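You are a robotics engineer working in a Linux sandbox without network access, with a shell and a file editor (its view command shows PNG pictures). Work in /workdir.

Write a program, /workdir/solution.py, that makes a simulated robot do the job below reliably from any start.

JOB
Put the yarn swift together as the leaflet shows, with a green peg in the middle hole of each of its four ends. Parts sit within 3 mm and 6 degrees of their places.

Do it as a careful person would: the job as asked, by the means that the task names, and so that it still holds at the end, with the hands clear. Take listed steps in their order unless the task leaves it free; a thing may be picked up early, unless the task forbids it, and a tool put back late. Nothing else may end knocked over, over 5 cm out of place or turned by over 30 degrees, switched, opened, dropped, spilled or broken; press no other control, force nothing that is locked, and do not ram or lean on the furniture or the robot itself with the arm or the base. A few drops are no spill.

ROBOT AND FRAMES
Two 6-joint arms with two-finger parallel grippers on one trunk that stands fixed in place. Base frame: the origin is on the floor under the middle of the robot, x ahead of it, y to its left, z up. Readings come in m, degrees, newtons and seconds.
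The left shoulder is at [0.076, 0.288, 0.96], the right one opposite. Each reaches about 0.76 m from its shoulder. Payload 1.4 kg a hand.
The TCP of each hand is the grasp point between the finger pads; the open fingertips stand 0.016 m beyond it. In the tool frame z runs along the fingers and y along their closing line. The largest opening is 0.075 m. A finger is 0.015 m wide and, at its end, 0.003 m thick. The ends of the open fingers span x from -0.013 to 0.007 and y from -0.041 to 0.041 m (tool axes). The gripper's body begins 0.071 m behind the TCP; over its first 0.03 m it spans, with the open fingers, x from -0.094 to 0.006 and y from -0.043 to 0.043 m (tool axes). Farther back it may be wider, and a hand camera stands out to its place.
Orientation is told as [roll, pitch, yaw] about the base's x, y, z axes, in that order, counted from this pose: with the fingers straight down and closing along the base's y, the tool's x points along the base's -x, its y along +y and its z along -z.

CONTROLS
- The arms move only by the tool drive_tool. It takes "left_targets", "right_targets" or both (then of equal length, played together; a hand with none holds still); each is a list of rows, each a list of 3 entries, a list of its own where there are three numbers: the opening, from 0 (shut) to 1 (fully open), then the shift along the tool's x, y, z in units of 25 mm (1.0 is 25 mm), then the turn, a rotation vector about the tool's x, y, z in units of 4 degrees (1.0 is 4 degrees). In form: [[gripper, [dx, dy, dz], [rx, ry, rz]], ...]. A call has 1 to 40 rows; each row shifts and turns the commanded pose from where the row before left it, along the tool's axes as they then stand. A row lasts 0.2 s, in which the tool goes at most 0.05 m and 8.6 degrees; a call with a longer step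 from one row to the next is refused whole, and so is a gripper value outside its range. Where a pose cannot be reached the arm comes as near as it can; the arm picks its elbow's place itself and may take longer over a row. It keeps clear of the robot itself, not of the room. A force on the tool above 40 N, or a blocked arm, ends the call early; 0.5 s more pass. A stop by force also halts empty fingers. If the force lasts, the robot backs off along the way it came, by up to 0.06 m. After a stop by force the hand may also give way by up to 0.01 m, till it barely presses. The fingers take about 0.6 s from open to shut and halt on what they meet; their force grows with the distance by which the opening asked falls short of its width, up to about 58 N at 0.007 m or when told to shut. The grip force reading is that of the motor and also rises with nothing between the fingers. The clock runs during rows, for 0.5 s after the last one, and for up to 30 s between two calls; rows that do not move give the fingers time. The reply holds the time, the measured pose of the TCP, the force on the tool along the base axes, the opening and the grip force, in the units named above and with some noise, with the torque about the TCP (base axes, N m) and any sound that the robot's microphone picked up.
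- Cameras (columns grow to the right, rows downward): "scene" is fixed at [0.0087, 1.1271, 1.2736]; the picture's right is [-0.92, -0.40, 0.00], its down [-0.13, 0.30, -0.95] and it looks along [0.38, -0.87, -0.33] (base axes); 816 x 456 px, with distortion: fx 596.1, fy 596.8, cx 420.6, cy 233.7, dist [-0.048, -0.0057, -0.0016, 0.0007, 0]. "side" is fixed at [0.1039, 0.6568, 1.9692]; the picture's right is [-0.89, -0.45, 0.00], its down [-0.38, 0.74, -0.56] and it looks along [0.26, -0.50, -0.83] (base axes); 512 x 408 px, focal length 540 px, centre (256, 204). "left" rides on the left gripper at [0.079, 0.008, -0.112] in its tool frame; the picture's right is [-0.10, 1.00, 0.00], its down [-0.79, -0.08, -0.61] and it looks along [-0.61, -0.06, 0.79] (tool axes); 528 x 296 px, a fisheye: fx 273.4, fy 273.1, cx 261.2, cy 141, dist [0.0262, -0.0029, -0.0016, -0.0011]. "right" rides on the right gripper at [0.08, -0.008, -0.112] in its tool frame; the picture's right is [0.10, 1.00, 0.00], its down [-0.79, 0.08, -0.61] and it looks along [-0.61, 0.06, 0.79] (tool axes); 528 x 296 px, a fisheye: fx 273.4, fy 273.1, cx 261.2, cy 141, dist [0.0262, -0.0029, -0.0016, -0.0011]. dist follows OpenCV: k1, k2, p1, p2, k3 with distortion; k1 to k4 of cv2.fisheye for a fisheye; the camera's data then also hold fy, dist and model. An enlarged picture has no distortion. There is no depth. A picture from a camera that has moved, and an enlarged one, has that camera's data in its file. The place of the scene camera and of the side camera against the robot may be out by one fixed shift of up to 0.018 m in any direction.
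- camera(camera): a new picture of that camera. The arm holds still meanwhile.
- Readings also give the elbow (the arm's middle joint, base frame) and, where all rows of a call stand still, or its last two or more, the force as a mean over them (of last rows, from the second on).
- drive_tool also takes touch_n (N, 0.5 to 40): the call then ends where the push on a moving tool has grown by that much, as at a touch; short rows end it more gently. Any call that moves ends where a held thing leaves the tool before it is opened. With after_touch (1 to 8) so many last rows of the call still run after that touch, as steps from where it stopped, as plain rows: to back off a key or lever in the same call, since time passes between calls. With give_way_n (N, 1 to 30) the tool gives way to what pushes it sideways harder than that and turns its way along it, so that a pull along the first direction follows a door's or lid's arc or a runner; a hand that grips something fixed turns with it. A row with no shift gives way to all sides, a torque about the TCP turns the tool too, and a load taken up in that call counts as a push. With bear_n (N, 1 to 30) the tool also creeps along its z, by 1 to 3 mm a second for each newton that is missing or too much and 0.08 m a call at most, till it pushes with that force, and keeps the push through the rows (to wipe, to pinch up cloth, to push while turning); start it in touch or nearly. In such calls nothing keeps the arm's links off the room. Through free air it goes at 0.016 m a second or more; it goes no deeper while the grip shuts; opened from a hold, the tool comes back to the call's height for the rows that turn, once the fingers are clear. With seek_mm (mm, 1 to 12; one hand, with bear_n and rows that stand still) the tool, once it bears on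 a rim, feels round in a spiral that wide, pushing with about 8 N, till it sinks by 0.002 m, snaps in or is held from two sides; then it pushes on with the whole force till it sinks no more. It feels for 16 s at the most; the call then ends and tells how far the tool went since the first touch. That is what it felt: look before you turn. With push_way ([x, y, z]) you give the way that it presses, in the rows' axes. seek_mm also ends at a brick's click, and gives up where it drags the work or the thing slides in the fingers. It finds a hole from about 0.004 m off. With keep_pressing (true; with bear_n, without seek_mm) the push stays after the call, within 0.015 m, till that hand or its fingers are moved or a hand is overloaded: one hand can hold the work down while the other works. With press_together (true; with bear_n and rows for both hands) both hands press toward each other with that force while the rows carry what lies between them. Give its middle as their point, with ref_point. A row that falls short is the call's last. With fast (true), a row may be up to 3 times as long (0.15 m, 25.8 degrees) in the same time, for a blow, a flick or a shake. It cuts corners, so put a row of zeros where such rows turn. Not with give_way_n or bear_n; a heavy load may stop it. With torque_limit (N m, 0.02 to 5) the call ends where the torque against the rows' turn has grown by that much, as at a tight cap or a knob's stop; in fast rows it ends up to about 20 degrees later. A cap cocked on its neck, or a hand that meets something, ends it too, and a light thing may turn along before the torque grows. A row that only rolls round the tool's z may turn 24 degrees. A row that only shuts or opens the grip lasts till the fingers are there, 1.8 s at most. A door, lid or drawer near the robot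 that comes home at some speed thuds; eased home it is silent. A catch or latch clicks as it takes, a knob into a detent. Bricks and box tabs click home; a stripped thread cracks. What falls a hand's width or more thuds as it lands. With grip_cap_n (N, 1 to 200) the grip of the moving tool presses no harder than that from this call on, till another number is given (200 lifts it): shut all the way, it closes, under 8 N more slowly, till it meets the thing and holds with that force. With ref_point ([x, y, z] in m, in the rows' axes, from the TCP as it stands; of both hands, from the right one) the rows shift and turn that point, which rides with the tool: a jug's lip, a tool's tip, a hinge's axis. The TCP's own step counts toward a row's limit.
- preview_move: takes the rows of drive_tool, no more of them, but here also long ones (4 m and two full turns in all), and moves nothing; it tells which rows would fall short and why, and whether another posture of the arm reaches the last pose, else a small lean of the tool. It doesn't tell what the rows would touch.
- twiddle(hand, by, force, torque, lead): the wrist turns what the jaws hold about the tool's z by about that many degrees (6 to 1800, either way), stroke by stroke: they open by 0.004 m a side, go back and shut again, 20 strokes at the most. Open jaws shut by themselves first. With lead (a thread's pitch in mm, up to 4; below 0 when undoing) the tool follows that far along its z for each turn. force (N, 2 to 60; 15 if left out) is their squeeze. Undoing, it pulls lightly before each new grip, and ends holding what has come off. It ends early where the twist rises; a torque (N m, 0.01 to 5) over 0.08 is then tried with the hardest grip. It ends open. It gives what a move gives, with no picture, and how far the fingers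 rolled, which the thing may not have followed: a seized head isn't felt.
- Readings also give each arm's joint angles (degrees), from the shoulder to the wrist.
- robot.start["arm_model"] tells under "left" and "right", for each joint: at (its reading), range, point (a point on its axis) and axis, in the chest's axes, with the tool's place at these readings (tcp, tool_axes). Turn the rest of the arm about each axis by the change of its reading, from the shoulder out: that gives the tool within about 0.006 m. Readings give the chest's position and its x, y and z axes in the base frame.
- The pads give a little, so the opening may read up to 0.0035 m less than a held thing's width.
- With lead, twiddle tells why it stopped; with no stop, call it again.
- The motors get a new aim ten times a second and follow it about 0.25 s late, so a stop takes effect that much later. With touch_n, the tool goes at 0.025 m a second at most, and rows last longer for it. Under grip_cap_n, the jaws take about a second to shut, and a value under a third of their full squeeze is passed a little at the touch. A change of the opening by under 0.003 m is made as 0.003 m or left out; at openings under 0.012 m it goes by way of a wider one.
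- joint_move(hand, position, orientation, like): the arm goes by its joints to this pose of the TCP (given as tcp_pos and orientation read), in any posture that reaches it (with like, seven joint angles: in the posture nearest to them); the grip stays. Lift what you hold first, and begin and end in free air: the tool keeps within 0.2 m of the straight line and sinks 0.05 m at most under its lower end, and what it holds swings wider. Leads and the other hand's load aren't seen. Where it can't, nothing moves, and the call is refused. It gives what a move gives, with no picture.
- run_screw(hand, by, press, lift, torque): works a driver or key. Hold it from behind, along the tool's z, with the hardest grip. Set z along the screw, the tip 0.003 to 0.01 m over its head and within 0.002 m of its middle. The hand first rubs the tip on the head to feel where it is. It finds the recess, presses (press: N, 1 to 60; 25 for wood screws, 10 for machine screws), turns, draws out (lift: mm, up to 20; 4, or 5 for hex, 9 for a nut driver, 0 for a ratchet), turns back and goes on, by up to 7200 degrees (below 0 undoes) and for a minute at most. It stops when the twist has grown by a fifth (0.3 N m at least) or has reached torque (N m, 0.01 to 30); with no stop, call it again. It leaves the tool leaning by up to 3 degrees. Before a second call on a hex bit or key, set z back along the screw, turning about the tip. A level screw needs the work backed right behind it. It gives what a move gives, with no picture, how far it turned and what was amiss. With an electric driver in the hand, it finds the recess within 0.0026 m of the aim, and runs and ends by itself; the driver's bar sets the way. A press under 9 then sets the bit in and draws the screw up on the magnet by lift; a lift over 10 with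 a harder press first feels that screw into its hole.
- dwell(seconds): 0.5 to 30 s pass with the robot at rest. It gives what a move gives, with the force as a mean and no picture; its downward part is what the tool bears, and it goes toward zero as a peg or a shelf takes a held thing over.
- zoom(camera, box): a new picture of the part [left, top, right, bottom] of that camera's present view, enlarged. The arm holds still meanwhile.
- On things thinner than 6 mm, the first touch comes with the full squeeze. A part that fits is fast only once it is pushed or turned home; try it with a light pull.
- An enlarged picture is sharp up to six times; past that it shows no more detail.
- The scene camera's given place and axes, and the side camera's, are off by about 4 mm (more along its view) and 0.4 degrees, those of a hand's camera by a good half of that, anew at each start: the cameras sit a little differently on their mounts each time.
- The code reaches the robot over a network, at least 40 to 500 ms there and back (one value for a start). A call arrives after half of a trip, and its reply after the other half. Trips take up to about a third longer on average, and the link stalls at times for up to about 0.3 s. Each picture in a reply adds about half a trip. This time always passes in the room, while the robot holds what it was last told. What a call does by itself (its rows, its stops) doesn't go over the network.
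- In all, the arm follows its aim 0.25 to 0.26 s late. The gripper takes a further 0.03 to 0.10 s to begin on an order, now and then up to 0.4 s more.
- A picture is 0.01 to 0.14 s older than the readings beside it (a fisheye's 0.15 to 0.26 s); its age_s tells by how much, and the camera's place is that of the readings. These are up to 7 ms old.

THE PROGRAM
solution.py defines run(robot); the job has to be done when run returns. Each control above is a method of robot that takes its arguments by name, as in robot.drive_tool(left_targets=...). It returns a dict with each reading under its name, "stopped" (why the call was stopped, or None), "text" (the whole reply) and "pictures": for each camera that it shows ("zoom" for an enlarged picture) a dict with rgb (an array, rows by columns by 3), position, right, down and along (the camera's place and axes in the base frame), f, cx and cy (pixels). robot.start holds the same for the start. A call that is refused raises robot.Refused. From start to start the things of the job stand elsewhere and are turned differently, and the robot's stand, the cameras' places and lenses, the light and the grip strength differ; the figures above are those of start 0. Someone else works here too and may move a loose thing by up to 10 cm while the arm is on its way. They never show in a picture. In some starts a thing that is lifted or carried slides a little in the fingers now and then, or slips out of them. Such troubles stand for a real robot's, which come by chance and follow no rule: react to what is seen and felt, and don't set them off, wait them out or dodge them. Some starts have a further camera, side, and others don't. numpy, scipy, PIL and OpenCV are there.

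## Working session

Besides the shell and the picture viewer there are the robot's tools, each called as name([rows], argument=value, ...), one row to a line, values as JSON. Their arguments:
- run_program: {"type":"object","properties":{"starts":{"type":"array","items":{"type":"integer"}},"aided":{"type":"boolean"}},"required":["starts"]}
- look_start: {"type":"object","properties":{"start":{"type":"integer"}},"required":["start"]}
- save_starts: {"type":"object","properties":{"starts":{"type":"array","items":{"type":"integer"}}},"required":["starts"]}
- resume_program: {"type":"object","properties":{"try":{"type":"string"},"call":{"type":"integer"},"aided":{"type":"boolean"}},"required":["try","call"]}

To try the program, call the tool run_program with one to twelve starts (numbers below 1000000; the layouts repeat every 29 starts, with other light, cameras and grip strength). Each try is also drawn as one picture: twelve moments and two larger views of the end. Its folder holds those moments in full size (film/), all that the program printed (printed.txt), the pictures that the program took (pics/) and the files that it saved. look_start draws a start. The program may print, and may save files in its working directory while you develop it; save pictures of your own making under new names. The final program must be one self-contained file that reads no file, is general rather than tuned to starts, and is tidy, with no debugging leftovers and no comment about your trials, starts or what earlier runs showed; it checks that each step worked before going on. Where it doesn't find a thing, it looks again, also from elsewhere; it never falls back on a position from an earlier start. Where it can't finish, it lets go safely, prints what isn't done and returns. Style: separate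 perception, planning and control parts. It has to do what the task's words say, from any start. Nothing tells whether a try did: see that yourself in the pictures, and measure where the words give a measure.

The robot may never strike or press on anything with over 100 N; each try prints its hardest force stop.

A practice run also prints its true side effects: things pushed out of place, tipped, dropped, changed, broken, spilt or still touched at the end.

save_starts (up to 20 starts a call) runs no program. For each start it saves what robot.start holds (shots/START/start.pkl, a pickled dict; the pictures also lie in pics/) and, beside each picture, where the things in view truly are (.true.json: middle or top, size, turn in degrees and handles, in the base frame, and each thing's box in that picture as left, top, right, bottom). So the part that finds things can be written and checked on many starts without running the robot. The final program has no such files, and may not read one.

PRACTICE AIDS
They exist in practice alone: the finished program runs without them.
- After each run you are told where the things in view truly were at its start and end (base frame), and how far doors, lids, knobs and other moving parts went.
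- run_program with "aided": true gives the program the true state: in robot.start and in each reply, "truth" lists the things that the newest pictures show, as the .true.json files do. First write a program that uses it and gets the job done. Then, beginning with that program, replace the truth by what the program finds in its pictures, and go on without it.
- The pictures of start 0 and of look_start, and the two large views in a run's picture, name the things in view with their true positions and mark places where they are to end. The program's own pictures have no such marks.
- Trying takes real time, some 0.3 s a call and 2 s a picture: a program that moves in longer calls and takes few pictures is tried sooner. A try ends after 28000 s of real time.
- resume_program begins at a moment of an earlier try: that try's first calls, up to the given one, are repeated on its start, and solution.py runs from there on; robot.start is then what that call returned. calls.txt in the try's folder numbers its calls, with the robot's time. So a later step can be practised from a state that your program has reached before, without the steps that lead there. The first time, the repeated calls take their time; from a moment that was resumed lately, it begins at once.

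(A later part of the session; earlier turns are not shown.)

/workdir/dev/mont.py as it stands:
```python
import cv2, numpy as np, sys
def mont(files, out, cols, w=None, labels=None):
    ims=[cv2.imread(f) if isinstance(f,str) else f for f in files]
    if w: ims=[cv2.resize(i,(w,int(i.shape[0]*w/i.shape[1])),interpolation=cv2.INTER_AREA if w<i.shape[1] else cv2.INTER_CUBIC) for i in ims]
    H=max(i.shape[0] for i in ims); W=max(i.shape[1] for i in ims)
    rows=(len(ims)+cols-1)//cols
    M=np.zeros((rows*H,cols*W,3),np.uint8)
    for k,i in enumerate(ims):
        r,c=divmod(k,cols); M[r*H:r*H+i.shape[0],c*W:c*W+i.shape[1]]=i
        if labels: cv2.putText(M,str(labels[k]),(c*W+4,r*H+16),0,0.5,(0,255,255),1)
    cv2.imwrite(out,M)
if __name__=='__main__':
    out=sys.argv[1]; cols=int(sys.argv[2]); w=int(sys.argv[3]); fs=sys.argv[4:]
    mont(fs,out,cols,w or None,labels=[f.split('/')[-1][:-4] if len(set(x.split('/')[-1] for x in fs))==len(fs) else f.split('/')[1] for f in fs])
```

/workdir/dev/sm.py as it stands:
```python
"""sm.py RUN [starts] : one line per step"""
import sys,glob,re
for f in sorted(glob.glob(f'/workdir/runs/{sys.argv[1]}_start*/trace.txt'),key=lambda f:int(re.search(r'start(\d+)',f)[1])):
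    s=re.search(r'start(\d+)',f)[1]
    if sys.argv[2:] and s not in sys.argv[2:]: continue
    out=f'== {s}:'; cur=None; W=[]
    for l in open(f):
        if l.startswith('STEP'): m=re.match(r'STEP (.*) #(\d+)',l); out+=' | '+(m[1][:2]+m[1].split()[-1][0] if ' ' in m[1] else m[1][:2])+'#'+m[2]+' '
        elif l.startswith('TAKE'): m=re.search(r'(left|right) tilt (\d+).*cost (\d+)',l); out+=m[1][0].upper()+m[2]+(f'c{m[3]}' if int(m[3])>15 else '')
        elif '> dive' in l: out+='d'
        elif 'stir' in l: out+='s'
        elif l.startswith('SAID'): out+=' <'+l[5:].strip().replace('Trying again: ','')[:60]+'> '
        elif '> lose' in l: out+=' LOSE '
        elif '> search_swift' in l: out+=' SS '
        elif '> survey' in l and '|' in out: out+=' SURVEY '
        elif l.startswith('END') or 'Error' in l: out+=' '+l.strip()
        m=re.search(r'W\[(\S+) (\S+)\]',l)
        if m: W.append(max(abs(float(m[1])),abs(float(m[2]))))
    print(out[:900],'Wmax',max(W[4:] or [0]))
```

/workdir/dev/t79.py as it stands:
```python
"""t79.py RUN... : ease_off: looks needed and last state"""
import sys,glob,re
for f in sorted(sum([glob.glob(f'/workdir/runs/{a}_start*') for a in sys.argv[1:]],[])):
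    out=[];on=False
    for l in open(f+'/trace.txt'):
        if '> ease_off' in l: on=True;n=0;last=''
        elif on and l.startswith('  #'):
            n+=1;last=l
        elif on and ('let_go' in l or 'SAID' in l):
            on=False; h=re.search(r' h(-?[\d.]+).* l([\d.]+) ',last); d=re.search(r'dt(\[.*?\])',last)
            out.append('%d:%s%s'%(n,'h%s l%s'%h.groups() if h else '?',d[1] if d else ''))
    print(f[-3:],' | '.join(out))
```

run_program(starts=[125,127,133,146,147,148,149,150,151,152,153,154], aided=true)

```text
start 125: the program ran to its end; ended at 513 s after 356 calls; force stops 0; side effects: none; picture: runs/058_start125/film.png
truly, at the start (base frame, m): swift base middle [0.408, -0.045, 0.77], turned 162.0 degrees; dark cross foot middle [0.454, 0.302, 0.763], turned 2.0 degrees; bearing disc middle [0.612, -0.124, 0.749], turned -95.0 degrees; swift arm middle [0.452, 0.382, 0.763], turned 2.0 degrees; swift arm middle [0.449, 0.462, 0.763], turned 2.0 degrees; green yarn peg middle [0.378, -0.213, 0.798], turned -88.0 degrees; green yarn peg middle [0.38, -0.313, 0.798], turned -88.0 degrees; green yarn peg middle [0.478, -0.21, 0.798], turned -88.0 degrees; green yarn peg middle [0.48, -0.31, 0.798], turned -88.0 degrees; swift peg board middle [0.479, -0.27, 0.752], turned -88.0 degrees; swift bar board middle [0.452, 0.382, 0.747], turned -88.0 degrees; closet door middle [0.327, -0.666, 1.056], slid to 0.88 (shut 0.0, open 0.88)
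truly, at the end (base frame, m): swift base middle [0.422, 0.004, 0.77], turned 105.0 degrees; dark cross foot middle [0.422, 0.005, 0.749], turned 15.0 degrees; bearing disc middle [0.422, 0.005, 0.764], turned -48.0 degrees; swift arm middle [0.421, 0.004, 0.779], turned -75.0 degrees; swift arm middle [0.421, 0.004, 0.779], turned 14.0 degrees; green yarn peg middle [0.394, 0.106, 0.822], turned -59.0 degrees; green yarn peg middle [0.32, -0.022, 0.822], turned -41.0 degrees; green yarn peg middle [0.523, 0.03, 0.822], turned -72.0 degrees; green yarn peg middle [0.448, -0.097, 0.822], turned -59.0 degrees; closet door middle [0.327, -0.666, 1.056], slid to 0.88 (shut 0.0, open 0.88); swift bar board middle [0.452, 0.382, 0.747], turned -88.0 degrees; swift peg board middle [0.478, -0.271, 0.752], turned -88.0 degrees
truly, parts that move: closet door slides from 0 (shut) to 880 (open) mm: 880 at the start, 880 to 880 on the way, 880 at the end
The yarn swift is together.

start 127: the program ran to its end; ended at 715 s after 490 calls; force stops 0; side effects: none; picture: runs/058_start127/film.png
truly, at the start (base frame, m): swift base middle [0.575, -0.043, 0.77], turned -118.0 degrees; dark cross foot middle [0.569, 0.204, 0.763], turned 4.0 degrees; bearing disc middle [0.775, -0.391, 0.746], turned 41.0 degrees; swift arm middle [0.563, 0.283, 0.763], turned 4.0 degrees; swift arm middle [0.558, 0.363, 0.763], turned 4.0 degrees; green yarn peg middle [0.442, -0.311, 0.798], turned -92.0 degrees; green yarn peg middle [0.439, -0.411, 0.798], turned -92.0 degrees; green yarn peg middle [0.542, -0.315, 0.798], turned -92.0 degrees; green yarn peg middle [0.539, -0.415, 0.798], turned -92.0 degrees; closet door middle [0.427, -0.766, 1.056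], slid to 0.88 (shut 0.0, open 0.88); swift bar board middle [0.563, 0.283, 0.747], turned -86.0 degrees; swift peg board middle [0.54, -0.375, 0.752], turned -92.0 degrees
truly, at the end (base frame, m): swift base middle [0.497, -0.031, 0.77], turned -180.0 degrees; dark cross foot middle [0.496, -0.031, 0.749], turned -90.0 degrees; bearing disc middle [0.497, -0.031, 0.764], turned 86.0 degrees; swift arm middle [0.497, -0.031, 0.779], turned 0.0 degrees; swift arm middle [0.497, -0.031, 0.779], turned -90.0 degrees; green yarn peg middle [0.498, 0.074, 0.822], turned -47.0 degrees; green yarn peg middle [0.602, -0.031, 0.822], turned -31.0 degrees; green yarn peg middle [0.392, -0.032, 0.822], turned -55.0 degrees; green yarn peg middle [0.496, -0.136, 0.822], turned -62.0 degrees; swift peg board middle [0.538, -0.375, 0.752], turned -92.0 degrees; swift bar board middle [0.563, 0.283, 0.747], turned -86.0 degrees
truly, parts that move: closet door slides from 0 (shut) to 880 (open) mm: 880 at the start, 880 to 880 on the way, 880 at the end
Trying again: the base is not where it was.
Trying again: the disc is not where it was.
The yarn swift is together.

start 133: the program ran to its end; ended at 742 s after 427 calls; force stops 0; side effects: none; picture: runs/058_start133/film.png
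truly, at the start (base frame, m): swift base middle [0.598, 0.077, 0.77], turned -75.0 degrees; dark cross foot middle [0.528, 0.355, 0.763], turned 14.0 degrees; bearing disc middle [0.655, -0.209, 0.752], turned 101.0 degrees; swift arm middle [0.508, 0.433, 0.763], turned 14.0 degrees; swift arm middle [0.488, 0.51, 0.763], turned 14.0 degrees; green yarn peg middle [0.396, -0.145, 0.798], turned -93.0 degrees; green yarn peg middle [0.39, -0.245, 0.798], turned -93.0 degrees; green yarn peg middle [0.496, -0.151, 0.798], turned -93.0 degrees; green yarn peg middle [0.49, -0.251, 0.798], turned -93.0 degrees; closet door middle [0.377, -0.616, 1.056], slid to 0.88 (shut 0.0, open 0.88); swift peg board middle [0.492, -0.211, 0.752], turned -93.0 degrees; swift bar board middle [0.508, 0.433, 0.747], turned -76.0 degrees
truly, at the end (base frame, m): swift base middle [0.423, 0.046, 0.77], turned -45.0 degrees; dark cross foot middle [0.423, 0.046, 0.749], turned 45.0 degrees; bearing disc middle [0.423, 0.046, 0.764], turned 174.0 degrees; swift arm middle [0.423, 0.046, 0.779], turned -46.0 degrees; swift arm middle [0.423, 0.046, 0.779], turned 45.0 degrees; green yarn peg middle [0.351, 0.122, 0.822], turned -54.0 degrees; green yarn peg middle [0.496, -0.03, 0.822], turned -64.0 degrees; green yarn peg middle [0.498, 0.12, 0.822], turned -45.0 degrees; green yarn peg middle [0.349, -0.028, 0.822], turned -34.0 degrees; closet door middle [0.377, -0.616, 1.056], slid to 0.88 (shut 0.0, open 0.88); swift peg board middle [0.491, -0.212, 0.752], turned -93.0 degrees; swift bar board middle [0.508, 0.433, 0.747], turned -76.0 degrees
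truly, parts that move: closet door slides from 0 (shut) to 880 (open) mm: 880 at the start, 880 to 880 on the way, 880 at the end
The yarn swift is together.

start 146: the program ran to its end; ended at 593 s after 373 calls; force stops 0; side effects: none; picture: runs/058_start146/film.png
truly, at the start (base frame, m): swift base middle [0.441, -0.059, 0.77], turned 149.0 degrees; dark cross foot middle [0.459, 0.229, 0.763], turned 2.0 degrees; bearing disc middle [0.55, -0.354, 0.752], turned -74.0 degrees; swift arm middle [0.539, 0.32, 0.763], turned 6.0 degrees; swift arm middle [0.453, 0.388, 0.763], turned 2.0 degrees; green yarn peg middle [0.354, -0.231, 0.798], turned -98.0 degrees; green yarn peg middle [0.34, -0.33, 0.798], turned -98.0 degrees; green yarn peg middle [0.453, -0.245, 0.798], turned -98.0 degrees; green yarn peg middle [0.439, -0.344, 0.798], turned -98.0 degrees; closet door middle [0.327, -0.716, 1.056], slid to 0.88 (shut 0.0, open 0.88); swift bar board middle [0.456, 0.309, 0.747], turned -88.0 degrees; swift peg board middle [0.444, -0.305, 0.752], turned -98.0 degrees
truly, at the end (base frame, m): swift base middle [0.393, -0.015, 0.77], turned 104.0 degrees; dark cross foot middle [0.392, -0.014, 0.749], turned 14.0 degrees; bearing disc middle [0.393, -0.015, 0.764], turned -41.0 degrees; swift arm middle [0.393, -0.015, 0.779], turned -75.0 degrees; swift arm middle [0.393, -0.015, 0.779], turned 15.0 degrees; green yarn peg middle [0.365, 0.087, 0.822], turned -62.0 degrees; green yarn peg middle [0.42, -0.116, 0.822], turned -64.0 degrees; green yarn peg middle [0.494, 0.012, 0.822], turned -69.0 degrees; green yarn peg middle [0.292, -0.042, 0.822], turned -36.0 degrees; swift peg board middle [0.442, -0.305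, 0.752], turned -98.0 degrees; swift bar board middle [0.456, 0.309, 0.747], turned -88.0 degrees; closet door middle [0.327, -0.716, 1.056], slid to 0.88 (shut 0.0, open 0.88)
truly, parts that move: closet door slides from 0 (shut) to 880 (open) mm: 880 at the start, 880 to 880 on the way, 880 at the end
The yarn swift is together.

start 147: the program ran to its end; ended at 634 s after 407 calls; force stops 0; side effects: none; picture: runs/058_start147/film.png
truly, at the start (base frame, m): swift base middle [0.541, 0.052, 0.77], turned 13.0 degrees; dark cross foot middle [0.491, 0.337, 0.763], turned 1.0 degrees; bearing disc middle [0.57, -0.18, 0.752], turned 65.0 degrees; swift arm middle [0.49, 0.417, 0.763], turned 1.0 degrees; swift arm middle [0.488, 0.497, 0.763], turned 1.0 degrees; green yarn peg middle [0.402, -0.13, 0.798], turned -91.0 degrees; green yarn peg middle [0.4, -0.23, 0.798], turned -91.0 degrees; green yarn peg middle [0.502, -0.132, 0.798], turned -91.0 degrees; green yarn peg middle [0.5, -0.232, 0.798], turned -91.0 degrees; closet door middle [0.377, -0.616, 1.056], slid to 0.88 (shut 0.0, open 0.88); swift bar board middle [0.49, 0.417, 0.747], turned -89.0 degrees
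truly, at the end (base frame, m): swift base middle [0.422, 0.046, 0.77], turned -45.0 degrees; dark cross foot middle [0.422, 0.046, 0.749], turned 45.0 degrees; bearing disc middle [0.422, 0.045, 0.764], turned 67.0 degrees; swift arm middle [0.422, 0.045, 0.779], turned -45.0 degrees; swift arm middle [0.422, 0.045, 0.779], turned 45.0 degrees; green yarn peg middle [0.497, 0.12, 0.822], turned -79.0 degrees; green yarn peg middle [0.348, -0.029, 0.822], turned -51.0 degrees; green yarn peg middle [0.348, 0.12, 0.822], turned -61.0 degrees; green yarn peg middle [0.496, -0.029, 0.822], turned -77.0 degrees; closet door middle [0.377, -0.616, 1.056], slid to 0.88 (shut 0.0, open 0.88); swift bar board middle [0.49, 0.417, 0.747], turned -89.0 degrees; swift peg board middle [0.499, -0.193, 0.752], turned -91.0 degrees
truly, parts that move: closet door slides from 0 (shut) to 880 (open) mm: 880 at the start, 880 to 880 on the way, 880 at the end
The yarn swift is together.

start 148: the program ran to its end; ended at 615 s after 441 calls; force stops 0; side effects: none; picture: runs/058_start148/film.png
truly, at the start (base frame, m): swift base middle [0.546, 0.168, 0.77], turned 5.0 degrees; dark cross foot middle [0.529, 0.28, 0.763], turned 5.0 degrees; bearing disc middle [0.647, -0.143, 0.752], turned -78.0 degrees; swift arm middle [0.522, 0.36, 0.763], turned 5.0 degrees; swift arm middle [0.514, 0.44, 0.763], turned 5.0 degrees; green yarn peg middle [0.406, -0.197, 0.798], turned -80.0 degrees; green yarn peg middle [0.423, -0.295, 0.798], turned -80.0 degrees; green yarn peg middle [0.505, -0.18, 0.798], turned -80.0 degrees; green yarn peg middle [0.522, -0.278, 0.798], turned -80.0 degrees; closet door middle [0.377, -0.666, 1.056], slid to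 0.88 (shut 0.0, open 0.88); swift bar board middle [0.522, 0.36, 0.747], turned -85.0 degrees; swift peg board middle [0.515, -0.239, 0.752], turned -80.0 degrees
truly, at the end (base frame, m): swift base middle [0.451, 0.029, 0.77], turned -60.0 degrees; dark cross foot middle [0.45, 0.028, 0.749], turned 30.0 degrees; bearing disc middle [0.451, 0.029, 0.764], turned 10.0 degrees; swift arm middle [0.45, 0.029, 0.779], turned -61.0 degrees; swift arm middle [0.45, 0.029, 0.779], turned 29.0 degrees; green yarn peg middle [0.542, 0.079, 0.822], turned -80.0 degrees; green yarn peg middle [0.501, -0.064, 0.822], turned -52.0 degrees; green yarn peg middle [0.4, 0.121, 0.822], turned -50.0 degrees; green yarn peg middle [0.358, -0.021, 0.822], turned -37.0 degrees; closet door middle [0.377, -0.666, 1.056], slid to 0.88 (shut 0.0, open 0.88); swift bar board middle [0.522, 0.36, 0.747], turned -85.0 degrees; swift peg board middle [0.512, -0.239, 0.752], turned -80.0 degrees
truly, parts that move: closet door slides from 0 (shut) to 880 (open) mm: 880 at the start, 880 to 880 on the way, 880 at the end
The yarn swift is together.

start 149: the program ran to its end; ended at 671 s after 404 calls; force stops 0; side effects: none; picture: runs/058_start149/film.png
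truly, at the start (base frame, m): swift base middle [0.535, 0.044, 0.77], turned 62.0 degrees; dark cross foot middle [0.581, 0.25, 0.763], turned 6.0 degrees; bearing disc middle [0.692, -0.359, 0.752], turned -99.0 degrees; swift arm middle [0.572, 0.329, 0.763], turned 6.0 degrees; swift arm middle [0.563, 0.409, 0.763], turned 6.0 degrees; green yarn peg middle [0.448, -0.261, 0.798], turned -89.0 degrees; green yarn peg middle [0.45, -0.361, 0.798], turned -89.0 degrees; green yarn peg middle [0.548, -0.26, 0.798], turned -89.0 degrees; green yarn peg middle [0.55, -0.36, 0.798], turned -89.0 degrees; closet door middle [0.427, -0.716, 1.056], slid to 0.88 (shut 0.0, open 0.88); swift bar board middle [0.572, 0.329, 0.747], turned -84.0 degrees; swift peg board middle [0.549, -0.32, 0.752], turned -89.0 degrees
truly, at the end (base frame, m): swift base middle [0.512, -0.046, 0.77], turned 0.0 degrees; dark cross foot middle [0.512, -0.046, 0.749], turned -90.0 degrees; bearing disc middle [0.512, -0.046, 0.764], turned -85.0 degrees; swift arm middle [0.512, -0.046, 0.779], turned 1.0 degrees; swift arm middle [0.511, -0.046, 0.779], turned -90.0 degrees; green yarn peg middle [0.407, -0.047, 0.822], turned -47.0 degrees; green yarn peg middle [0.511, -0.151, 0.822], turned -69.0 degrees; green yarn peg middle [0.512, 0.059, 0.822], turned -15.0 degrees; green yarn peg middle [0.616, -0.045, 0.822], turned -12.0 degrees; swift peg board middle [0.546, -0.32, 0.752], turned -89.0 degrees; closet door middle [0.427, -0.716, 1.056], slid to 0.88 (shut 0.0, open 0.88); swift bar board middle [0.572, 0.329, 0.747], turned -84.0 degrees
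truly, parts that move: closet door slides from 0 (shut) to 880 (open) mm: 880 at the start, 880 to 880 on the way, 880 at the end
The yarn swift is together.

start 150: the program ran to its end; ended at 605 s after 413 calls; force stops 0; side effects: none; picture: runs/058_start150/film.png
truly, at the start (base frame, m): swift base middle [0.483, -0.217, 0.77], turned -175.0 degrees; dark cross foot middle [0.481, 0.141, 0.763], turned -7.0 degrees; bearing disc middle [0.76, -0.444, 0.746], turned 76.0 degrees; swift arm middle [0.491, 0.221, 0.763], turned -7.0 degrees; swift arm middle [0.5, 0.3, 0.763], turned -7.0 degrees; green yarn peg middle [0.396, -0.332, 0.798], turned -93.0 degrees; green yarn peg middle [0.39, -0.432, 0.798], turned -93.0 degrees; green yarn peg middle [0.496, -0.338, 0.798], turned -93.0 degrees; green yarn peg middle [0.49, -0.437, 0.798], turned -93.0 degrees; swift peg board middle [0.492, -0.398, 0.752], turned -93.0 degrees; swift bar board middle [0.491, 0.221, 0.747], turned -97.0 degrees
truly, at the end (base frame, m): swift base middle [0.433, -0.06, 0.77], turned -165.0 degrees; dark cross foot middle [0.433, -0.06, 0.749], turned -75.0 degrees; bearing disc middle [0.433, -0.059, 0.764], turned 154.0 degrees; swift arm middle [0.433, -0.06, 0.779], turned 15.0 degrees; swift arm middle [0.433, -0.06, 0.779], turned -75.0 degrees; green yarn peg middle [0.406, 0.042, 0.822], turned -49.0 degrees; green yarn peg middle [0.331, -0.086, 0.822], turned -35.0 degrees; green yarn peg middle [0.535, -0.033, 0.822], turned -66.0 degrees; green yarn peg middle [0.46, -0.161, 0.822], turned -63.0 degrees; swift peg board middle [0.491, -0.398, 0.752], turned -93.0 degrees; swift bar board middle [0.491, 0.221, 0.747], turned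 -97.0 degrees
truly, parts that move: closet door slides from 0 (shut) to 880 (open) mm: 880 at the start, 880 to 880 on the way, 880 at the end
The yarn swift is together.

start 151: the program ran to its end; ended at 750 s after 389 calls; force stops 0; side effects: none; picture: runs/058_start151/film.png
truly, at the start (base frame, m): swift base middle [0.49, 0.051, 0.77], turned -37.0 degrees; dark cross foot middle [0.444, 0.331, 0.763], turned -11.0 degrees; bearing disc middle [0.582, -0.154, 0.752], turned -4.0 degrees; swift arm middle [0.458, 0.409, 0.763], turned -11.0 degrees; swift arm middle [0.473, 0.488, 0.763], turned -11.0 degrees; green yarn peg middle [0.344, -0.16, 0.798], turned -90.0 degrees; green yarn peg middle [0.345, -0.26, 0.798], turned -90.0 degrees; green yarn peg middle [0.444, -0.159, 0.798], turned -90.0 degrees; green yarn peg middle [0.445, -0.259, 0.798], turned -90.0 degrees; closet door middle [0.327, -0.616, 1.056], slid to 0.88 (shut 0.0, open 0.88); swift bar board middle [0.458, 0.409, 0.747], turned -101.0 degrees; swift peg board middle [0.445, -0.219, 0.752], turned -90.0 degrees
truly, at the end (base frame, m): swift base middle [0.392, 0.058, 0.77], turned 1.0 degrees; dark cross foot middle [0.392, 0.058, 0.749], turned -89.0 degrees; bearing disc middle [0.392, 0.058, 0.764], turned 71.0 degrees; swift arm middle [0.393, 0.058, 0.779], turned 1.0 degrees; swift arm middle [0.393, 0.058, 0.779], turned -89.0 degrees; green yarn peg middle [0.391, 0.163, 0.822], turned -62.0 degrees; green yarn peg middle [0.498, 0.061, 0.822], turned 29.0 degrees; green yarn peg middle [0.288, 0.056, 0.822], turned -46.0 degrees; green yarn peg middle [0.395, -0.047, 0.822], turned -56.0 degrees; closet door middle [0.327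, -0.616, 1.056], slid to 0.88 (shut 0.0, open 0.88); swift peg board middle [0.443, -0.219, 0.752], turned -90.0 degrees; swift bar board middle [0.459, 0.409, 0.747], turned -101.0 degrees
truly, parts that move: closet door slides from 0 (shut) to 880 (open) mm: 880 at the start, 880 to 880 on the way, 880 at the end
The yarn swift is together.

start 152: the program ran to its end; ended at 628 s after 376 calls; force stops 0; side effects: none; picture: runs/058_start152/film.png
truly, at the start (base frame, m): swift base middle [0.494, 0.075, 0.77], turned 46.0 degrees; dark cross foot middle [0.4, 0.28, 0.763], turned 5.0 degrees; bearing disc middle [0.521, -0.293, 0.752], turned 179.0 degrees; swift arm middle [0.393, 0.36, 0.763], turned 5.0 degrees; swift arm middle [0.385, 0.44, 0.763], turned 5.0 degrees; green yarn peg middle [0.315, -0.208, 0.798], turned -87.0 degrees; green yarn peg middle [0.32, -0.308, 0.798], turned -87.0 degrees; green yarn peg middle [0.415, -0.203, 0.798], turned -87.0 degrees; green yarn peg middle [0.42, -0.303, 0.798], turned -87.0 degrees; swift peg board middle [0.418, -0.263, 0.752], turned -87.0 degrees; swift bar board middle [0.393, 0.36, 0.747], turned -85.0 degrees; yarn swift leaflet middle [0.723, 0.026, 0.873], turned -87.0 degrees
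truly, at the end (base frame, m): swift base middle [0.344, -0.002, 0.77], turned 60.0 degrees; dark cross foot middle [0.344, -0.002, 0.749], turned -30.0 degrees; bearing disc middle [0.345, -0.002, 0.764], turned 150.0 degrees; swift arm middle [0.344, -0.002, 0.779], turned -121.0 degrees; swift arm middle [0.344, -0.002, 0.779], turned -30.0 degrees; green yarn peg middle [0.398, 0.088, 0.822], turned 7.0 degrees; green yarn peg middle [0.291, -0.093, 0.822], turned -71.0 degrees; green yarn peg middle [0.254, 0.051, 0.822], turned -37.0 degrees; green yarn peg middle [0.435, -0.055, 0.822], turned -54.0 degrees; swift bar board middle [0.393, 0.36, 0.747], turned -85.0 degrees; closet door middle [0.277, -0.666, 1.056], slid to 0.88 (shut 0.0, open 0.88); swift peg board middle [0.417, -0.263, 0.752], turned -87.0 degrees
truly, parts that move: closet door slides from 0 (shut) to 880 (open) mm: 880 at the start, 880 to 880 on the way, 880 at the end
The yarn swift is together.

start 153: the program ran to its end; ended at 680 s after 392 calls; force stops 0; side effects: none; picture: runs/058_start153/film.png
truly, at the start (base frame, m): swift base middle [0.379, 0.008, 0.77], turned 123.0 degrees; dark cross foot middle [0.405, 0.315, 0.763], turned -7.0 degrees; bearing disc middle [0.521, -0.159, 0.752], turned 141.0 degrees; swift arm middle [0.415, 0.395, 0.763], turned -7.0 degrees; swift arm middle [0.424, 0.474, 0.763], turned -7.0 degrees; green yarn peg middle [0.312, -0.198, 0.798], turned -95.0 degrees; green yarn peg middle [0.303, -0.297, 0.798], turned -95.0 degrees; green yarn peg middle [0.411, -0.207, 0.798], turned -95.0 degrees; green yarn peg middle [0.402, -0.306, 0.798], turned -95.0 degrees; swift peg board middle [0.406, -0.266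, 0.752], turned -95.0 degrees; swift bar board middle [0.415, 0.395, 0.747], turned -97.0 degrees
truly, at the end (base frame, m): swift base middle [0.379, 0.009, 0.77], turned 123.0 degrees; dark cross foot middle [0.379, 0.009, 0.749], turned 33.0 degrees; bearing disc middle [0.38, 0.009, 0.764], turned -141.0 degrees; swift arm middle [0.379, 0.01, 0.779], turned -57.0 degrees; swift arm middle [0.379, 0.01, 0.779], turned 33.0 degrees; green yarn peg middle [0.322, 0.098, 0.822], turned -65.0 degrees; green yarn peg middle [0.291, -0.047, 0.822], turned -116.0 degrees; green yarn peg middle [0.468, 0.066, 0.822], turned -67.0 degrees; green yarn peg middle [0.437, -0.079, 0.822], turned -63.0 degrees; swift peg board middle [0.405, -0.266, 0.752], turned -95.0 degrees; swift bar board middle [0.415, 0.395, 0.747], turned -97.0 degrees; closet door middle [0.277, -0.666, 1.056], slid to 0.88 (shut 0.0, open 0.88)
truly, parts that move: closet door slides from 0 (shut) to 880 (open) mm: 880 at the start, 880 to 880 on the way, 880 at the end
The yarn swift is together.

start 154: the program ran to its end; ended at 552 s after 386 calls; force stops 0; side effects: none; picture: runs/058_start154/film.png
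truly, at the start (base frame, m): swift base middle [0.408, -0.045, 0.77], turned 162.0 degrees; dark cross foot middle [0.454, 0.302, 0.763], turned 2.0 degrees; bearing disc middle [0.612, -0.124, 0.749], turned -95.0 degrees; swift arm middle [0.452, 0.382, 0.763], turned 2.0 degrees; swift arm middle [0.449, 0.462, 0.763], turned 2.0 degrees; green yarn peg middle [0.378, -0.213, 0.798], turned -88.0 degrees; green yarn peg middle [0.38, -0.313, 0.798], turned -88.0 degrees; green yarn peg middle [0.478, -0.21, 0.798], turned -88.0 degrees; green yarn peg middle [0.48, -0.31, 0.798], turned -88.0 degrees; closet door middle [0.327, -0.666, 1.056], slid to 0.88 (shut 0.0, open 0.88); swift bar board middle [0.452, 0.382, 0.747], turned -88.0 degrees; swift peg board middle [0.479, -0.27, 0.752], turned -88.0 degrees
truly, at the end (base frame, m): swift base middle [0.422, -0.002, 0.77], turned 105.0 degrees; dark cross foot middle [0.422, -0.002, 0.749], turned 15.0 degrees; bearing disc middle [0.423, -0.002, 0.764], turned -48.0 degrees; swift arm middle [0.422, -0.002, 0.779], turned -74.0 degrees; swift arm middle [0.423, -0.002, 0.779], turned 16.0 degrees; green yarn peg middle [0.523, 0.027, 0.822], turned -102.0 degrees; green yarn peg middle [0.452, -0.103, 0.822], turned -54.0 degrees; green yarn peg middle [0.393, 0.099, 0.822], turned -63.0 degrees; green yarn peg middle [0.322, -0.031, 0.822], turned -43.0 degrees; closet door middle [0.327, -0.666, 1.056], slid to 0.88 (shut 0.0, open 0.88); swift bar board middle [0.452, 0.382, 0.747], turned -88.0 degrees; swift peg board middle [0.478, -0.272, 0.752], turned -88.0 degrees
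truly, parts that move: closet door slides from 0 (shut) to 880 (open) mm: 880 at the start, 880 to 880 on the way, 880 at the end
Trying again: the base is not where it was.
The yarn swift is together.
```

```bash
cd /workdir; cp -r src bak/src_18; python3 dev/sm.py 058; python3 dev/t79.py 058 | tail -20; grep -c sound_out runs/058*/trace.txt; grep -h "!!" runs/058*/trace.txt | cut -c1-150 | sed 's/!! [0-9]*//' | sort | uniq -c | sort -rn | head
```

```text
== 125: | ba#12 L15 | crf#31 L15d | di#64  LOSE R28c38d | loa#97 L15d | upa#127 L15d | fip#155 R28 | fop#191 R35L42 | thp#242 R20L35 | sep#301 R20L20 <The yarn swift is together.>  END real 1055s cpu 88s calls 356 Wmax 9.0
== 127: | ba#21 R25 LOSE  <the base is not where it was.> R35c18 | crf#49 L25d | di#77  LOSE  LOSE R47c41 LOSE  <the disc is not where it was.> R47c145R22c21d | loa#168 L25dd | upa#210 L25ds | fip#241 R35 | thp#279 R35L20 | sep#360 R42L42 | fop#427 R20L20 <The yarn swift is together.>  END real 1432s cpu 113s calls 490 Wmax 11.0
== 133: | ba#15 L35 | crf#35 L15d | di#69 R28c66d | loa#102 L15ds | upa#135 L15ds | fop#168 R20 | fip#208 R42c18L42 | sep#273 R20L20 | thp#330 R20L20 | thp#390 L20 <The yarn swift is together.>  END real 1535s cpu 116s calls 427 Wmax 5.0
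== 146: | ba#12 L15 | crf#31 L15d | di#60 R15c20d | loa#91 L15d | upa#117 L15d | fip#143 R20 | fop#186 R28L42 | thp#239 R20L20 | sep#308 R20L28 <The yarn swift is together.>  END real 1201s cpu 96s calls 373 Wmax 5.0
== 147: | ba#12 L15 | crf#37 L15d | di#77 R22c27d | loa#112 L15d | upa#138 L15d | sep#166 L28 | thp#209 R42c28L35 | fip#269 R20L20 | fop#338 R28L20 <The yarn swift is together.>  END real 1318s cpu 100s calls 407 Wmax 9.0
== 148: | ba#15 L15 | crf#35 L25d | di#62  LOSE R42c17L15c19d | loa#119 L15d | upa#150 L25d | fip#178 R28 | sep#212 R42c27L42 | fop#271 R20L28 | thp#384 R20L20 <The yarn swift is together.>  END real 1447s cpu 113s calls 441 Wmax 5.0
== 149: | ba#21 R25 | crf#40 L35ds | di#76  LOSE R47c23R22c21d | loa#132 L25d | upa#159 L35d | thp#191 R35 | sep#223 R35L20 | fop#274 R42c19L42 | fip#347 R20L20 <The yarn swift is together.>  END real 1358s cpu 101s calls 404 Wmax 3.0
== 150: | ba#21 R15 | crf#40 L15d | di#73  LOSE  LOSE R42R15c20d | loa#141 L25d | upa#167 L15d | sep#195 R20 | fip#231 R28L42 | fop#288 R20L42 | thp#351 R20L20 <The yarn swift is together.>  END real 1143s cpu 99s calls 413 Wmax 5.0
== 151: | ba#12 L15 | crf#33 L15d | di#62 R28c35d | loa#96 L15d | upa#122 L15d | fip#150 R20 | thp#192 L28R42 | sep#257 R42L28 | fop#330 R20L10 <The yarn swift is together.>  END real 1522s cpu 106s calls 389 Wmax 4.0
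== 152: | ba#15 R25 | crf#34 L15ds | di#67 R15c21d | loa#98 L15d | upa#124 L15d | fip#150 R28 | fop#186 R42L20 | thp#256 R10L20 | sep#307 R20L20 <The yarn swift is together.>  END real 1301s cpu 97s calls 376 Wmax 5.0
== 153: | crf#60 L15d | di#100 R15c20d | loa#129 L15d | upa#161 L15d | sep#189 R20 | fop#223 R28L42 | thp#278 R20L20 | fip#335 R20L20 <The yarn swift is together.>  END real 1385s cpu 112s calls 392 Wmax 4.0
== 154: | ba#12 L15 LOSE  <the base is not where it was.> L15 | crf#40 L15d | di#67  LOSE R28c39d | loa#106 L15d | upa#135 L15d | thp#163 R28 | fop#201 R35L42 | sep#260 R20L35 | fip#327 R20L20 <The yarn swift is together.>  END real 1080s cpu 93s calls 386 Wmax 14.0
125 1:h0.3 l0.7[0.03 -0.01] | 1:h1.7 l1.8[-0.13 -0.05] | 1:h0.6 l0.5[0.15 -0.16]
127 2:h0.8 l1.1[0.12 0.10] | 1:h0.6 l0.4[-0.00 0.05] | 2:h1.6 l0.1[0.07 0.14]
133 1:h-0.6 l1.8[-0.04 0.08] | 1:h0.2 l0.5[0.00 0.09] | 1:h0.9 l1.6[0.00 -0.02]
146 1:h0.1 l0.8[-0.04 0.05] | 4:h1.8 l0.2[0.05 0.15] | 1:h0.7 l0.9[-0.04 -0.02]
147 1:h-0.5 l2.4[0.02 0.06] | 2:h0.5 l0.7[-0.05 -0.10] | 1:h0.7 l0.7[-0.15 0.12]
148 1:h0.1 l0.5[-0.04 0.05] | 1:h0.5 l2.5[-0.06 0.08] | 2:h1.2 l0.7[-0.05 0.02]
149 1:h0.5 l0.2[-0.06 -0.04] | 3:h0.3 l1.5[0.02 0.16] | 1:h1.0 l5.0[0.10 0.04]
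150 1:h0.1 l1.3[0.03 -0.09] | 1:h1.1 l0.3[-0.04 0.01] | 1:h0.2 l0.5[0.06 0.00]
151 1:h0.2 l1.0[-0.00 -0.13] | 1:h0.1 l1.1[0.06 0.04] | 1:h0.3 l0.3[0.14 0.04]
152 6:h2.2 l2.9[-0.04 -0.11] | 1:h0.0 l0.3[0.02 0.11] | 1:h0.5 l1.1[0.13 -0.00]
153 1:h-0.2 l1.0[0.01 0.04] | 1:h-0.3 l0.3[-0.02 0.07] | 1:h-0.8 l1.1[-0.07 -0.10]
154 1:h0.2 l1.1[-0.04 0.09] | 2:h0.8 l1.1[-0.08 0.12] | 1:h1.5 l2.4[-0.08 -0.09]
runs/058_start125/trace.txt:0
runs/058_start127/trace.txt:0
runs/058_start133/trace.txt:0
runs/058_start146/trace.txt:0
runs/058_start147/trace.txt:0
runs/058_start148/trace.txt:2
runs/058_start149/trace.txt:0
runs/058_start150/trace.txt:0
runs/058_start151/trace.txt:0
runs/058_start152/trace.txt:0
runs/058_start153/trace.txt:0
runs/058_start154/trace.txt:0
```

View /workdir/runs/058_start127/film.png

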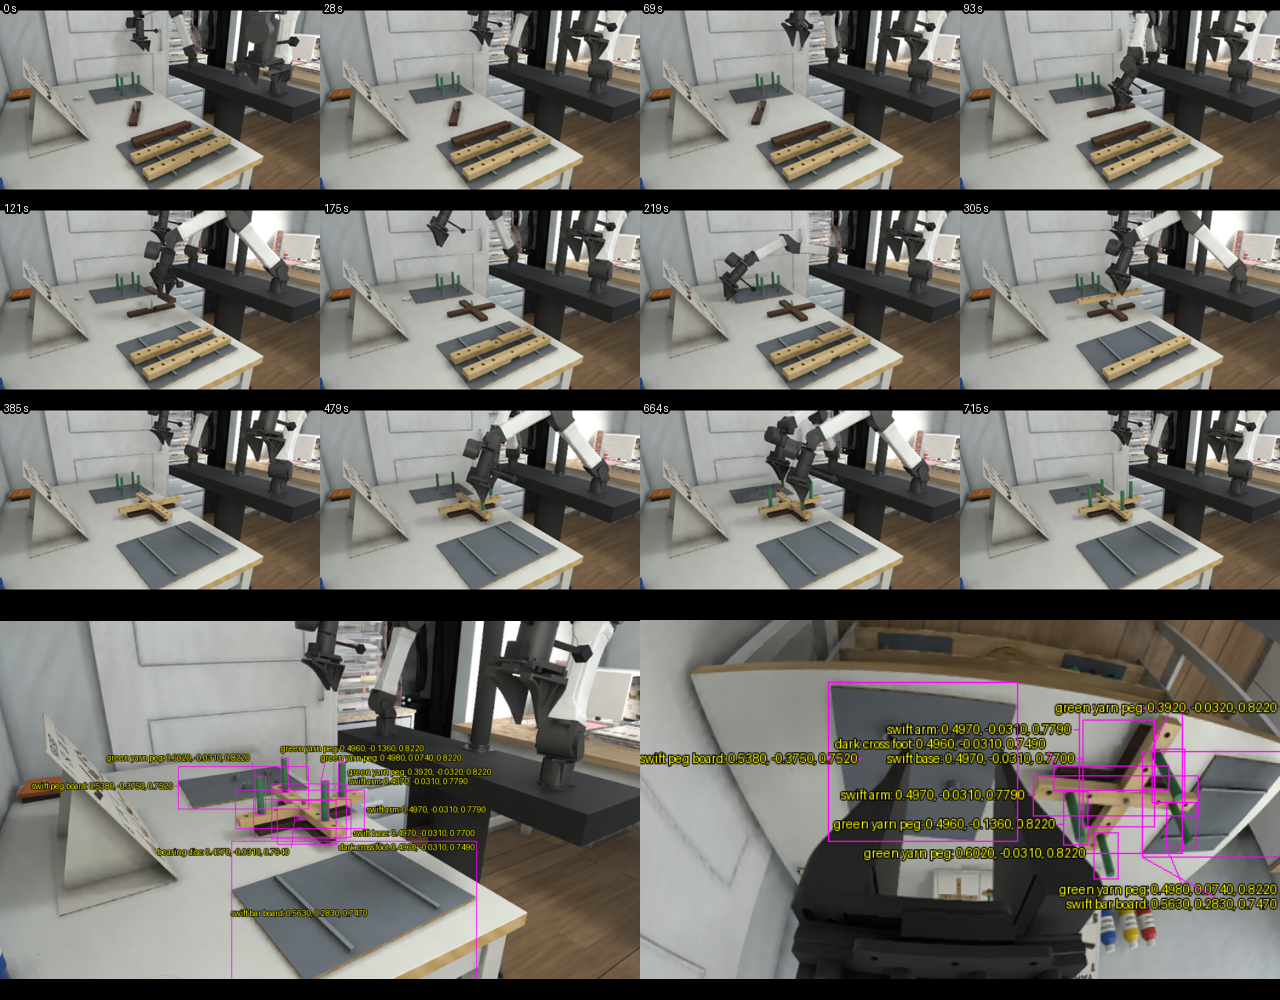

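```bash
cd /workdir; awk '/^STEP disc/,/^STEP lower/' runs/058_start127/trace.txt | grep -v "jaw" | cut -c1-190 | head -120
```

```text
STEP disc #77 seat [0.496 -0.033 0.764] yaw -0 errors [0.2 0.3 -0.2 3.8 -1.6 -0.2][16 5 -3] [0.0 0.0 0.1 -0.2 0.9 0.5][0 -4 2]
   > lose disc [774.4 -390.8 746.0]
   > search disc
  #80 r p399 p497 di90 W[0 -2]
      di[0.773 -0.393 0.747]y0l0.1
   > drag disc [-40.6 44.2 -0.0][56.0]
  #83 r di96 W[0 -2]
     nudge err[0.6 -0.1 0.2] lag[1.0 -0.6 -0.8] F[-2 0 0] w0.0
  #85 r di80 W[0 -0]
     nudge err[-0.2 0.1 -0.5] lag[0.4 -0.4 -1.2] F[-1 0 0] w0.0
  #87 r di73 W[-1 0]
     nudge err[-1.0 0.4 -4.0] lag[0.5 -0.3 -1.4] F[2 -0 -0] w0.0
     nudge err[2.6 -1.4 6.4] lag[1.5 -0.7 2.6] F[3 -1 0] w0.0
     nudge err[3.1 -2.1 5.2] lag[1.5 -0.7 2.6] F[2 0 -1] w0.0
   > lose disc [733.8 -346.7 746.2]
   > search disc
  #94 r p379 p493 di84 W[0 -1]
      di[0.736 -0.352 0.747]y0l0.1
TAKE disc #94 t=171.6 right tilt 47 x-11 spins 0 15 cost 41 at [0.736 -0.352 0.746]
  #97 r di88 W[-0 -3] grasp[-2.8 3.1 64.6][-0.1 -0.0 0.1]
     nudge err[1.3 1.2 1.5] lag[1.1 -0.5 0.9] F[0 0 -1] w65.5
  #99 r di65 W[-0 -3] grasp[1.7 1.7 23.4][-0.2 -0.2 0.1]
     nudge err[-1.1 -0.4 -2.0] lag[-0.2 -2.1 -0.9] F[-2 -0 1] w65.5
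  #101 r di61 W[2 -3] grasp[-3.2 -0.4 -1.7][0.1 -0.3 0.0]
     nudge err[0.8 -0.0 0.3] lag[0.9 -1.9 0.7] F[0 0 0] w65.5
  #103 r di64 W[8 -1] grasp[-5.7 -2.1 1.6][-0.1 -0.3 0.0]
     nudge err[-5.6 -0.5 -2.9] lag[0.1 -1.6 -0.5] F[-1 -0 -1] w65.5
  #105 r di70 W[1 -1] grasp[2.6 -1.0 19.1][-0.0 0.4 -0.1]
     nudge err[-1.4 0.4 -1.6] lag[0.7 -1.1 1.8] F[-6 1 0] w65.5
  #107 r di66 W[11 1] grasp[-11.0 -1.6 -0.2][0.0 0.1 -0.1]
     nudge err[-3.9 -1.4 4.3] lag[2.1 -1.4 2.8] F[-2 -0 0] w65.5
  #109 r di76 W[2 0] grasp[5.6 0.4 26.4][0.1 -0.4 0.1]
     nudge err[-2.3 0.4 -4.6] lag[-0.3 0.2 -2.2] F[9 -1 -2] w65.5
  #111 r 
   > lose disc [739.9 -350.9 746.5]
SAID Trying again: the disc is not where it was.
   > recover
   > search disc
  #115 r p394 p493 di74 W[1 -2] grasp[-194.9 15.2 267.3][1.0 17.3 -3.9]
      di[0.739 -0.353 0.746]y-0l0.0
TAKE disc #115 t=200.1 right tilt 47 x-11 spins 0 15 cost 145 at [0.739 -0.353 0.746]
  #118 r di92 W[1 -2] grasp[-0.0 1.9 66.9][0.0 -0.1 0.1]
     nudge err[-0.7 0.3 -0.4] lag[-0.2 -0.5 -0.3] F[-0 1 0] w65.5
  #120 r di64 W[0 -2] grasp[0.2 0.4 21.3][-0.0 0.2 0.0]
     nudge err[0.0 -0.1 1.1] lag[0.6 -0.9 0.2] F[-1 -0 1] w65.5
  #122 r di65 W[5 -2] grasp[-4.6 -0.4 1.5][0.0 -0.2 -0.1]
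     nudge err[-2.7 1.2 -6.9] lag[0.4 -0.8 -1.5] F[-8 0 1] w65.5
  #124 r di60 W[2 -1] grasp[1.0 -0.1 15.4][-0.1 0.3 0.1]
     nudge err[1.7 -0.7 6.3] lag[2.0 -1.8 5.0] F[0 1 -0] w65.5
  #126 r di64 W[3 -1] grasp[0.2 0.1 6.7][-0.2 -0.4 0.1]
     nudge err[-0.1 -1.3 -1.3] lag[0.2 -1.5 -1.6] F[1 -0 1] w65.5
  #128 r 
  #131 r di85 W[2 -0] h13.7 m[241.7 -318.7] l3.3 t0.0 hand[-2.2 0.7 -0.3][-1.2 2.5 0.2]
   > set_down [580.0 -190.0 746.0]
  #133 r ft92 ba96 di75 W[0 0] h17.1 m[44.7 -174.8] l2.7 t0.0
     nudge err[-0.4 -0.3 -2.0] lag[1.9 -0.2 -0.1] F[-4 -1 2] w45.8
  #135 r ft89 ba97 di80 W[-1 1] h-15.8 m[42.2 -174.7] l0.5 t0.0
     nudge err[1.7 -1.4 1.7] lag[2.6 -0.3 2.5] F[-0 -0 3] w45.8
  #137 r ft55 ba62 di81 W[1 -0] h-17.8 m[43.4 -172.6] l1.7 t0.0
   > let_go
  #140 r ft95 ba99 di84 W[1 0] h-17.8 m[43.0 -174.0] l0.2 t0.0
TAKE disc #140 t=237.1 right tilt 22 x-6 spins 0 45 cost 21 at [0.581 -0.190 0.746]
  #143 r p399 ft93 ba94 di82 W[0 -0] grasp[-0.2 -0.6 63.3][0.3 -0.3 0.1]
     nudge err[0.0 -0.2 1.2] lag[0.9 0.1 1.3] F[-1 -1 1] w65.8
  #145 r ft88 ba99 di89 W[0 0] grasp[-0.1 -0.2 23.3][0.0 0.1 0.0]
     nudge err[-0.2 -0.3 0.4] lag[0.8 0.1 0.0] F[-1 0 2] w65.8
  #147 r ft84 ba99 di86 W[0 0] grasp[-0.1 -0.1 0.5][0.1 0.0 -0.0]
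  #150 r ft93 ba94 di77 W[1 -0] h15.0 m[38.4 -174.0] l1.1 t0.0
  #152 r ft90 ba76 di92 W[0 1] h65.5 m[-4.2 37.6] l0.9 t0.0
     nudge err[-0.7 0.3 -1.2] lag[1.2 1.4 -0.3] F[-2 0 -1] w45.8
  #154 r ft97 ba94 di93 W[1 -1] h51.7 m[1.5 2.7] l0.3 t0.0
     nudge err[-0.1 -0.1 -0.9] lag[1.8 0.6 1.0] F[0 1 -1] w45.8
  #156 r ft94 ba82 di96 W[1 -1] h45.4 m[0.1 -0.1] l0.2 t0.0
   > dive [0.0 0.0]
     nudge err[-0.2 0.6 2.1] lag[1.8 0.4 2.0] F[3 2 -0] w45.8
  #158 r ft94 ba95 di99 W[0 -1] h40.3 m[0.4 0.3] l0.1 t0.0
     nudge err[-0.3 -0.3 0.9] lag[1.8 0.4 2.0] F[-2 -1 -0] w45.8
  #160 r ft91 ba90 di96 h36.2 m[-0.7 0.1] l0.1 t0.0
   > sink
     nudge err[-0.4 0.5 1.0] lag[1.8 0.4 2.0] F[-2 -0 -0] w45.8
  #162 r ft96 ba94 di86 W[0 -0] h15.1 m[-1.0 -0.1] l0.3 t0.0
     nudge err[-0.5 -0.4 3.9] lag[1.8 0.4 2.0] F[-0 0 2] w45.8
    press 4
  #165 r ft99 ba97 di84 W[-0 0] h0.9 m[-0.7 -0.1] l0.3 t0.0
   > let_go
  #168 r ft95 ba85 di95 W[-0 -0] h1.4 m[-0.8 -0.2] l0.3 t0.0
STEP lower arm #168 seat [0.496 -0.031 0.779] yaw 0 errors [0.2 0.3 -0.2 3.7 -1.5 -0.2][15 6 -3] [0.0 0.1 0.6 -0.8 0.8 0.5][1 -3 2]
```

```bash
cd /workdir; sed -n 1,/^STEP/p runs/058_start153/trace.txt | cut -c1-260 | head -70
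```

```text
   > survey
  #3 r B195 ba93 p199 p298 p397 p495 di92 W[6 -5]
      B1[0.410 -0.272 0.746]y-6l0.1 ba[0.389 0.003 0.749]y-58l0.1 p1[0.406 -0.312 0.764]y-0l0.0 p2[0.318 -0.201 0.764]y-0l0.5 p3[0.306 -0.301 0.764]y-0l0.3 p4[0.418 -0.212 0.764]y-0l0.6 di[0.528 -0.166 0.752]y-0l0.1
  #6 l ba94 B289 ft99 up95 W[-2 -1]
      B2[0.412 0.394 0.746]y-6l0.1 ft[0.404 0.315 0.763]y-6l0.0 up[0.421 0.474 0.763]y-6l0.0
  #9 r ba96 p199 p294 p495 di97 W[-0 -1]
      
  #12 l ba98 ft93 W[-2 -1]
      
  #15 r ba65 p198 p499 di91 W[-1 -1]
      
  #18 l ft96 up98 W[-1 -1]
      
  #21 r 
      
  #24 l up94 W[-1 -1]
      
  #27 r ba90 di96 W[-1 -1]
      
  #30 l ba68 p499 di99 W[-1 -2]
      
  #33 r ba90 p199 p299 p398 p498 di92 W[-1 -2]
      
  #36 l ba96 ft96 up96 W[-2 -1]
      
  #39 r ba91 p188 p298 p493 di99 W[-1 -2]
      
  #42 l ba98 ft95 W[-1 -1]
      
  #45 r p194 p297 p399 W[-2 -3]
      
  #48 l ft93 W[-1 -1]
      
  #51 r ba97 p297 p499 di99 W[-2 -2]
      
  #54 l ba90 p299 p499 ft92 W[-2 -2]
      
  #57 r p197 p287 p398 p494 di87 W[-1 -3]
      
  #60 l ft93 up99 lo97 W[-3 -1]
      lo[0.412 0.394 0.763]y-7l0.2
STEP cross foot #60 seat [0.377 0.007 0.749] yaw 33 errors [0.4 -0.1 -0.0 1.4 -1.1 1.7][5 2 0] [-0.3 -0.5 -0.4 1.4 1.6 -0.4][5 -6 -1]
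```

```bash
cd /workdir/dev; cat relook.py; cat t77.py; cat common.py | head -60
```

```text
"""relook.py RUN call[:fit] ... : repeats these looks with the present source from the recorded state; overlays them"""
from common import *
def folder_of(a): return a if os.path.isdir(a) else sorted(glob.glob(f'/workdir/runs/*_start{a}'))[-1]
class Run:
    def __init__(s,folder):
        s.folder=folder; D=pickle.load(open(folder+'/rec.pkl','rb')); s.start,s.calls,s.looks=D['start'],D['calls'],D['looks']
        files=sorted(glob.glob(folder+'/pics/*_zoom.png'),key=lambda f:int(os.path.basename(f).split('_')[0]))
        s.files=dict(zip([n+1 for n,c in enumerate(s.calls) if c[0]=='zoom'][::-1],files[::-1]))
    def zoom(s,**k):
        r=dict(s.calls[s.n-1][2]); r['pictures']={'zoom':dict(r['pictures']['zoom'],rgb=cv2.imread(s.files[s.n])[...,::-1])}; return r
    def builder(s,n):
        import io,zlib
        s.n=n
        class U(pickle.Unpickler):
            def persistent_load(u,k): return s if k=='robot' else globals()[k]
        b,a,k,step=U(io.BytesIO(zlib.decompress(s.looks[n]))).load()
        vars(b.scene).setdefault('other_hand',getattr(b.scene,'helper',[]))
        return b,dict(args=a,kw=k,step=step)
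    def look(s,n,**over):
        """(builder, seen, fits, picture)"""
        b,L=s.builder(n); G=fit.__globals__; inner=G['fit']; fits=[]; pics=[]
        def spy(picture,items,others=()):
            r=inner(picture,items,others); fits.append((picture,items,others,r)); return r
        G['fit']=spy; take=b.hand.picture; b.hand.picture=lambda *a:(pics.append(take(*a)),pics[0])[1]
        try: seen=b.look(*L['args'],**{**L['kw'],**over})
        finally: G['fit']=inner
        return b,seen,fits,pics[0].moved(b.hand.pose@inverse(pics[0].tool))
    def truth(s,n): return s.calls[n-1][2].get('truth') or []
if __name__=='__main__':
    ims=[]; R=None
    for a in sys.argv[1:]:
        if a.startswith('s') or a.startswith('runs'): R=Run(folder_of(a[1:] if a[0]=='s' else a)); continue
        n=int(a.split(':')[0]); b,seen,fits,q=R.look(n)
        print(n,sorted(seen),len(fits),' | '.join(' '.join('%.2f/%d'%(i.support,i.seen) for i in f[3][1]) for f in fits[-6:]))
        if ':' in a:
            p,items,others,(q,res)=fits[int(a.split(':')[1])]; im=overlay(q,res,others,S=1)
        else: im=overlay(q,[b.scene.things[k] for k in seen],[v for k,v in b.scene.things.items() if k not in seen and v.shape is not BOARD],S=1)
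        cv2.putText(im,a,(5,18),0,0.6,(0,255,0),2); ims.append(im)
    mont(ims,'/workdir/dev/m1.png',min(3,len(ims)))
from relook import *
R=Run(folder_of(sys.argv[1]))
for n in map(int,sys.argv[2:]):
    b,seen,fits,q=R.look(n); print(n,sorted(seen))
    nm={id(v):k for k,v in globals().items() if isinstance(v,Shape)}
    for p,items,others,(v,res) in fits:
        print('  cam z%.1f %s -> %s'%(1000*p.tool[2,3],np.sqrt(np.diag(p.doubt))/spread(1,1,1,1),sway_between(p.tool,v.tool)/spread(1,1,1,1)),' | '.join('%s %.2f/%d %s'%(nm[id(i.shape)][:5],i.support,i.seen,np.round(sway_between(a.pose,i.pose)/spread(1,1,1,1),1)) for a,i in zip(items,res)))
import sys, pickle, time, glob, os
sys.path.insert(0,'/workdir/dev')
from mont import mont
for _f in sorted(glob.glob('/workdir/src/[a-z]_*.py')):
    exec(compile(open(_f).read(), _f, 'exec'))
np.set_printoptions(precision=2, suppress=True, linewidth=170)
def rpose(r,h): return rigid(Rotation.from_euler('xyz', r[h+'_orientation'], degrees=True).as_matrix() @ FINGERS_DOWN, r[h+'_tcp_pos'])
def overlay(pic, items, others=(), S=1.5, gain=170):
    im=cv2.resize(np.clip(pic.rgb[...,::-1]*gain,0,255).astype(np.uint8),None,fx=S,fy=S,interpolation=cv2.INTER_CUBIC)
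    for k,it in enumerate(items):
        e,o=visible_edges(pic,it,list(items)+list(others))
        if not len(e): continue
        f=match_edges(pic,it.pose,e,o,2.0); P=carry(it.pose,e['point']); miss=edge_equations(pic,P,f)[0]
        for u,g in zip(pic.project(P)[0],f.valid&(abs(miss)<1.2)):
            cv2.circle(im,tuple(((u+0.5)*S-0.5).round().astype(int)),1,(255,255,0) if g else (0,0,255),-1)
        cv2.putText(im,'%.2f/%d'%(it.support,it.seen),(5,40+18*k),0,0.5,(0,255,255),1)
    return im
```

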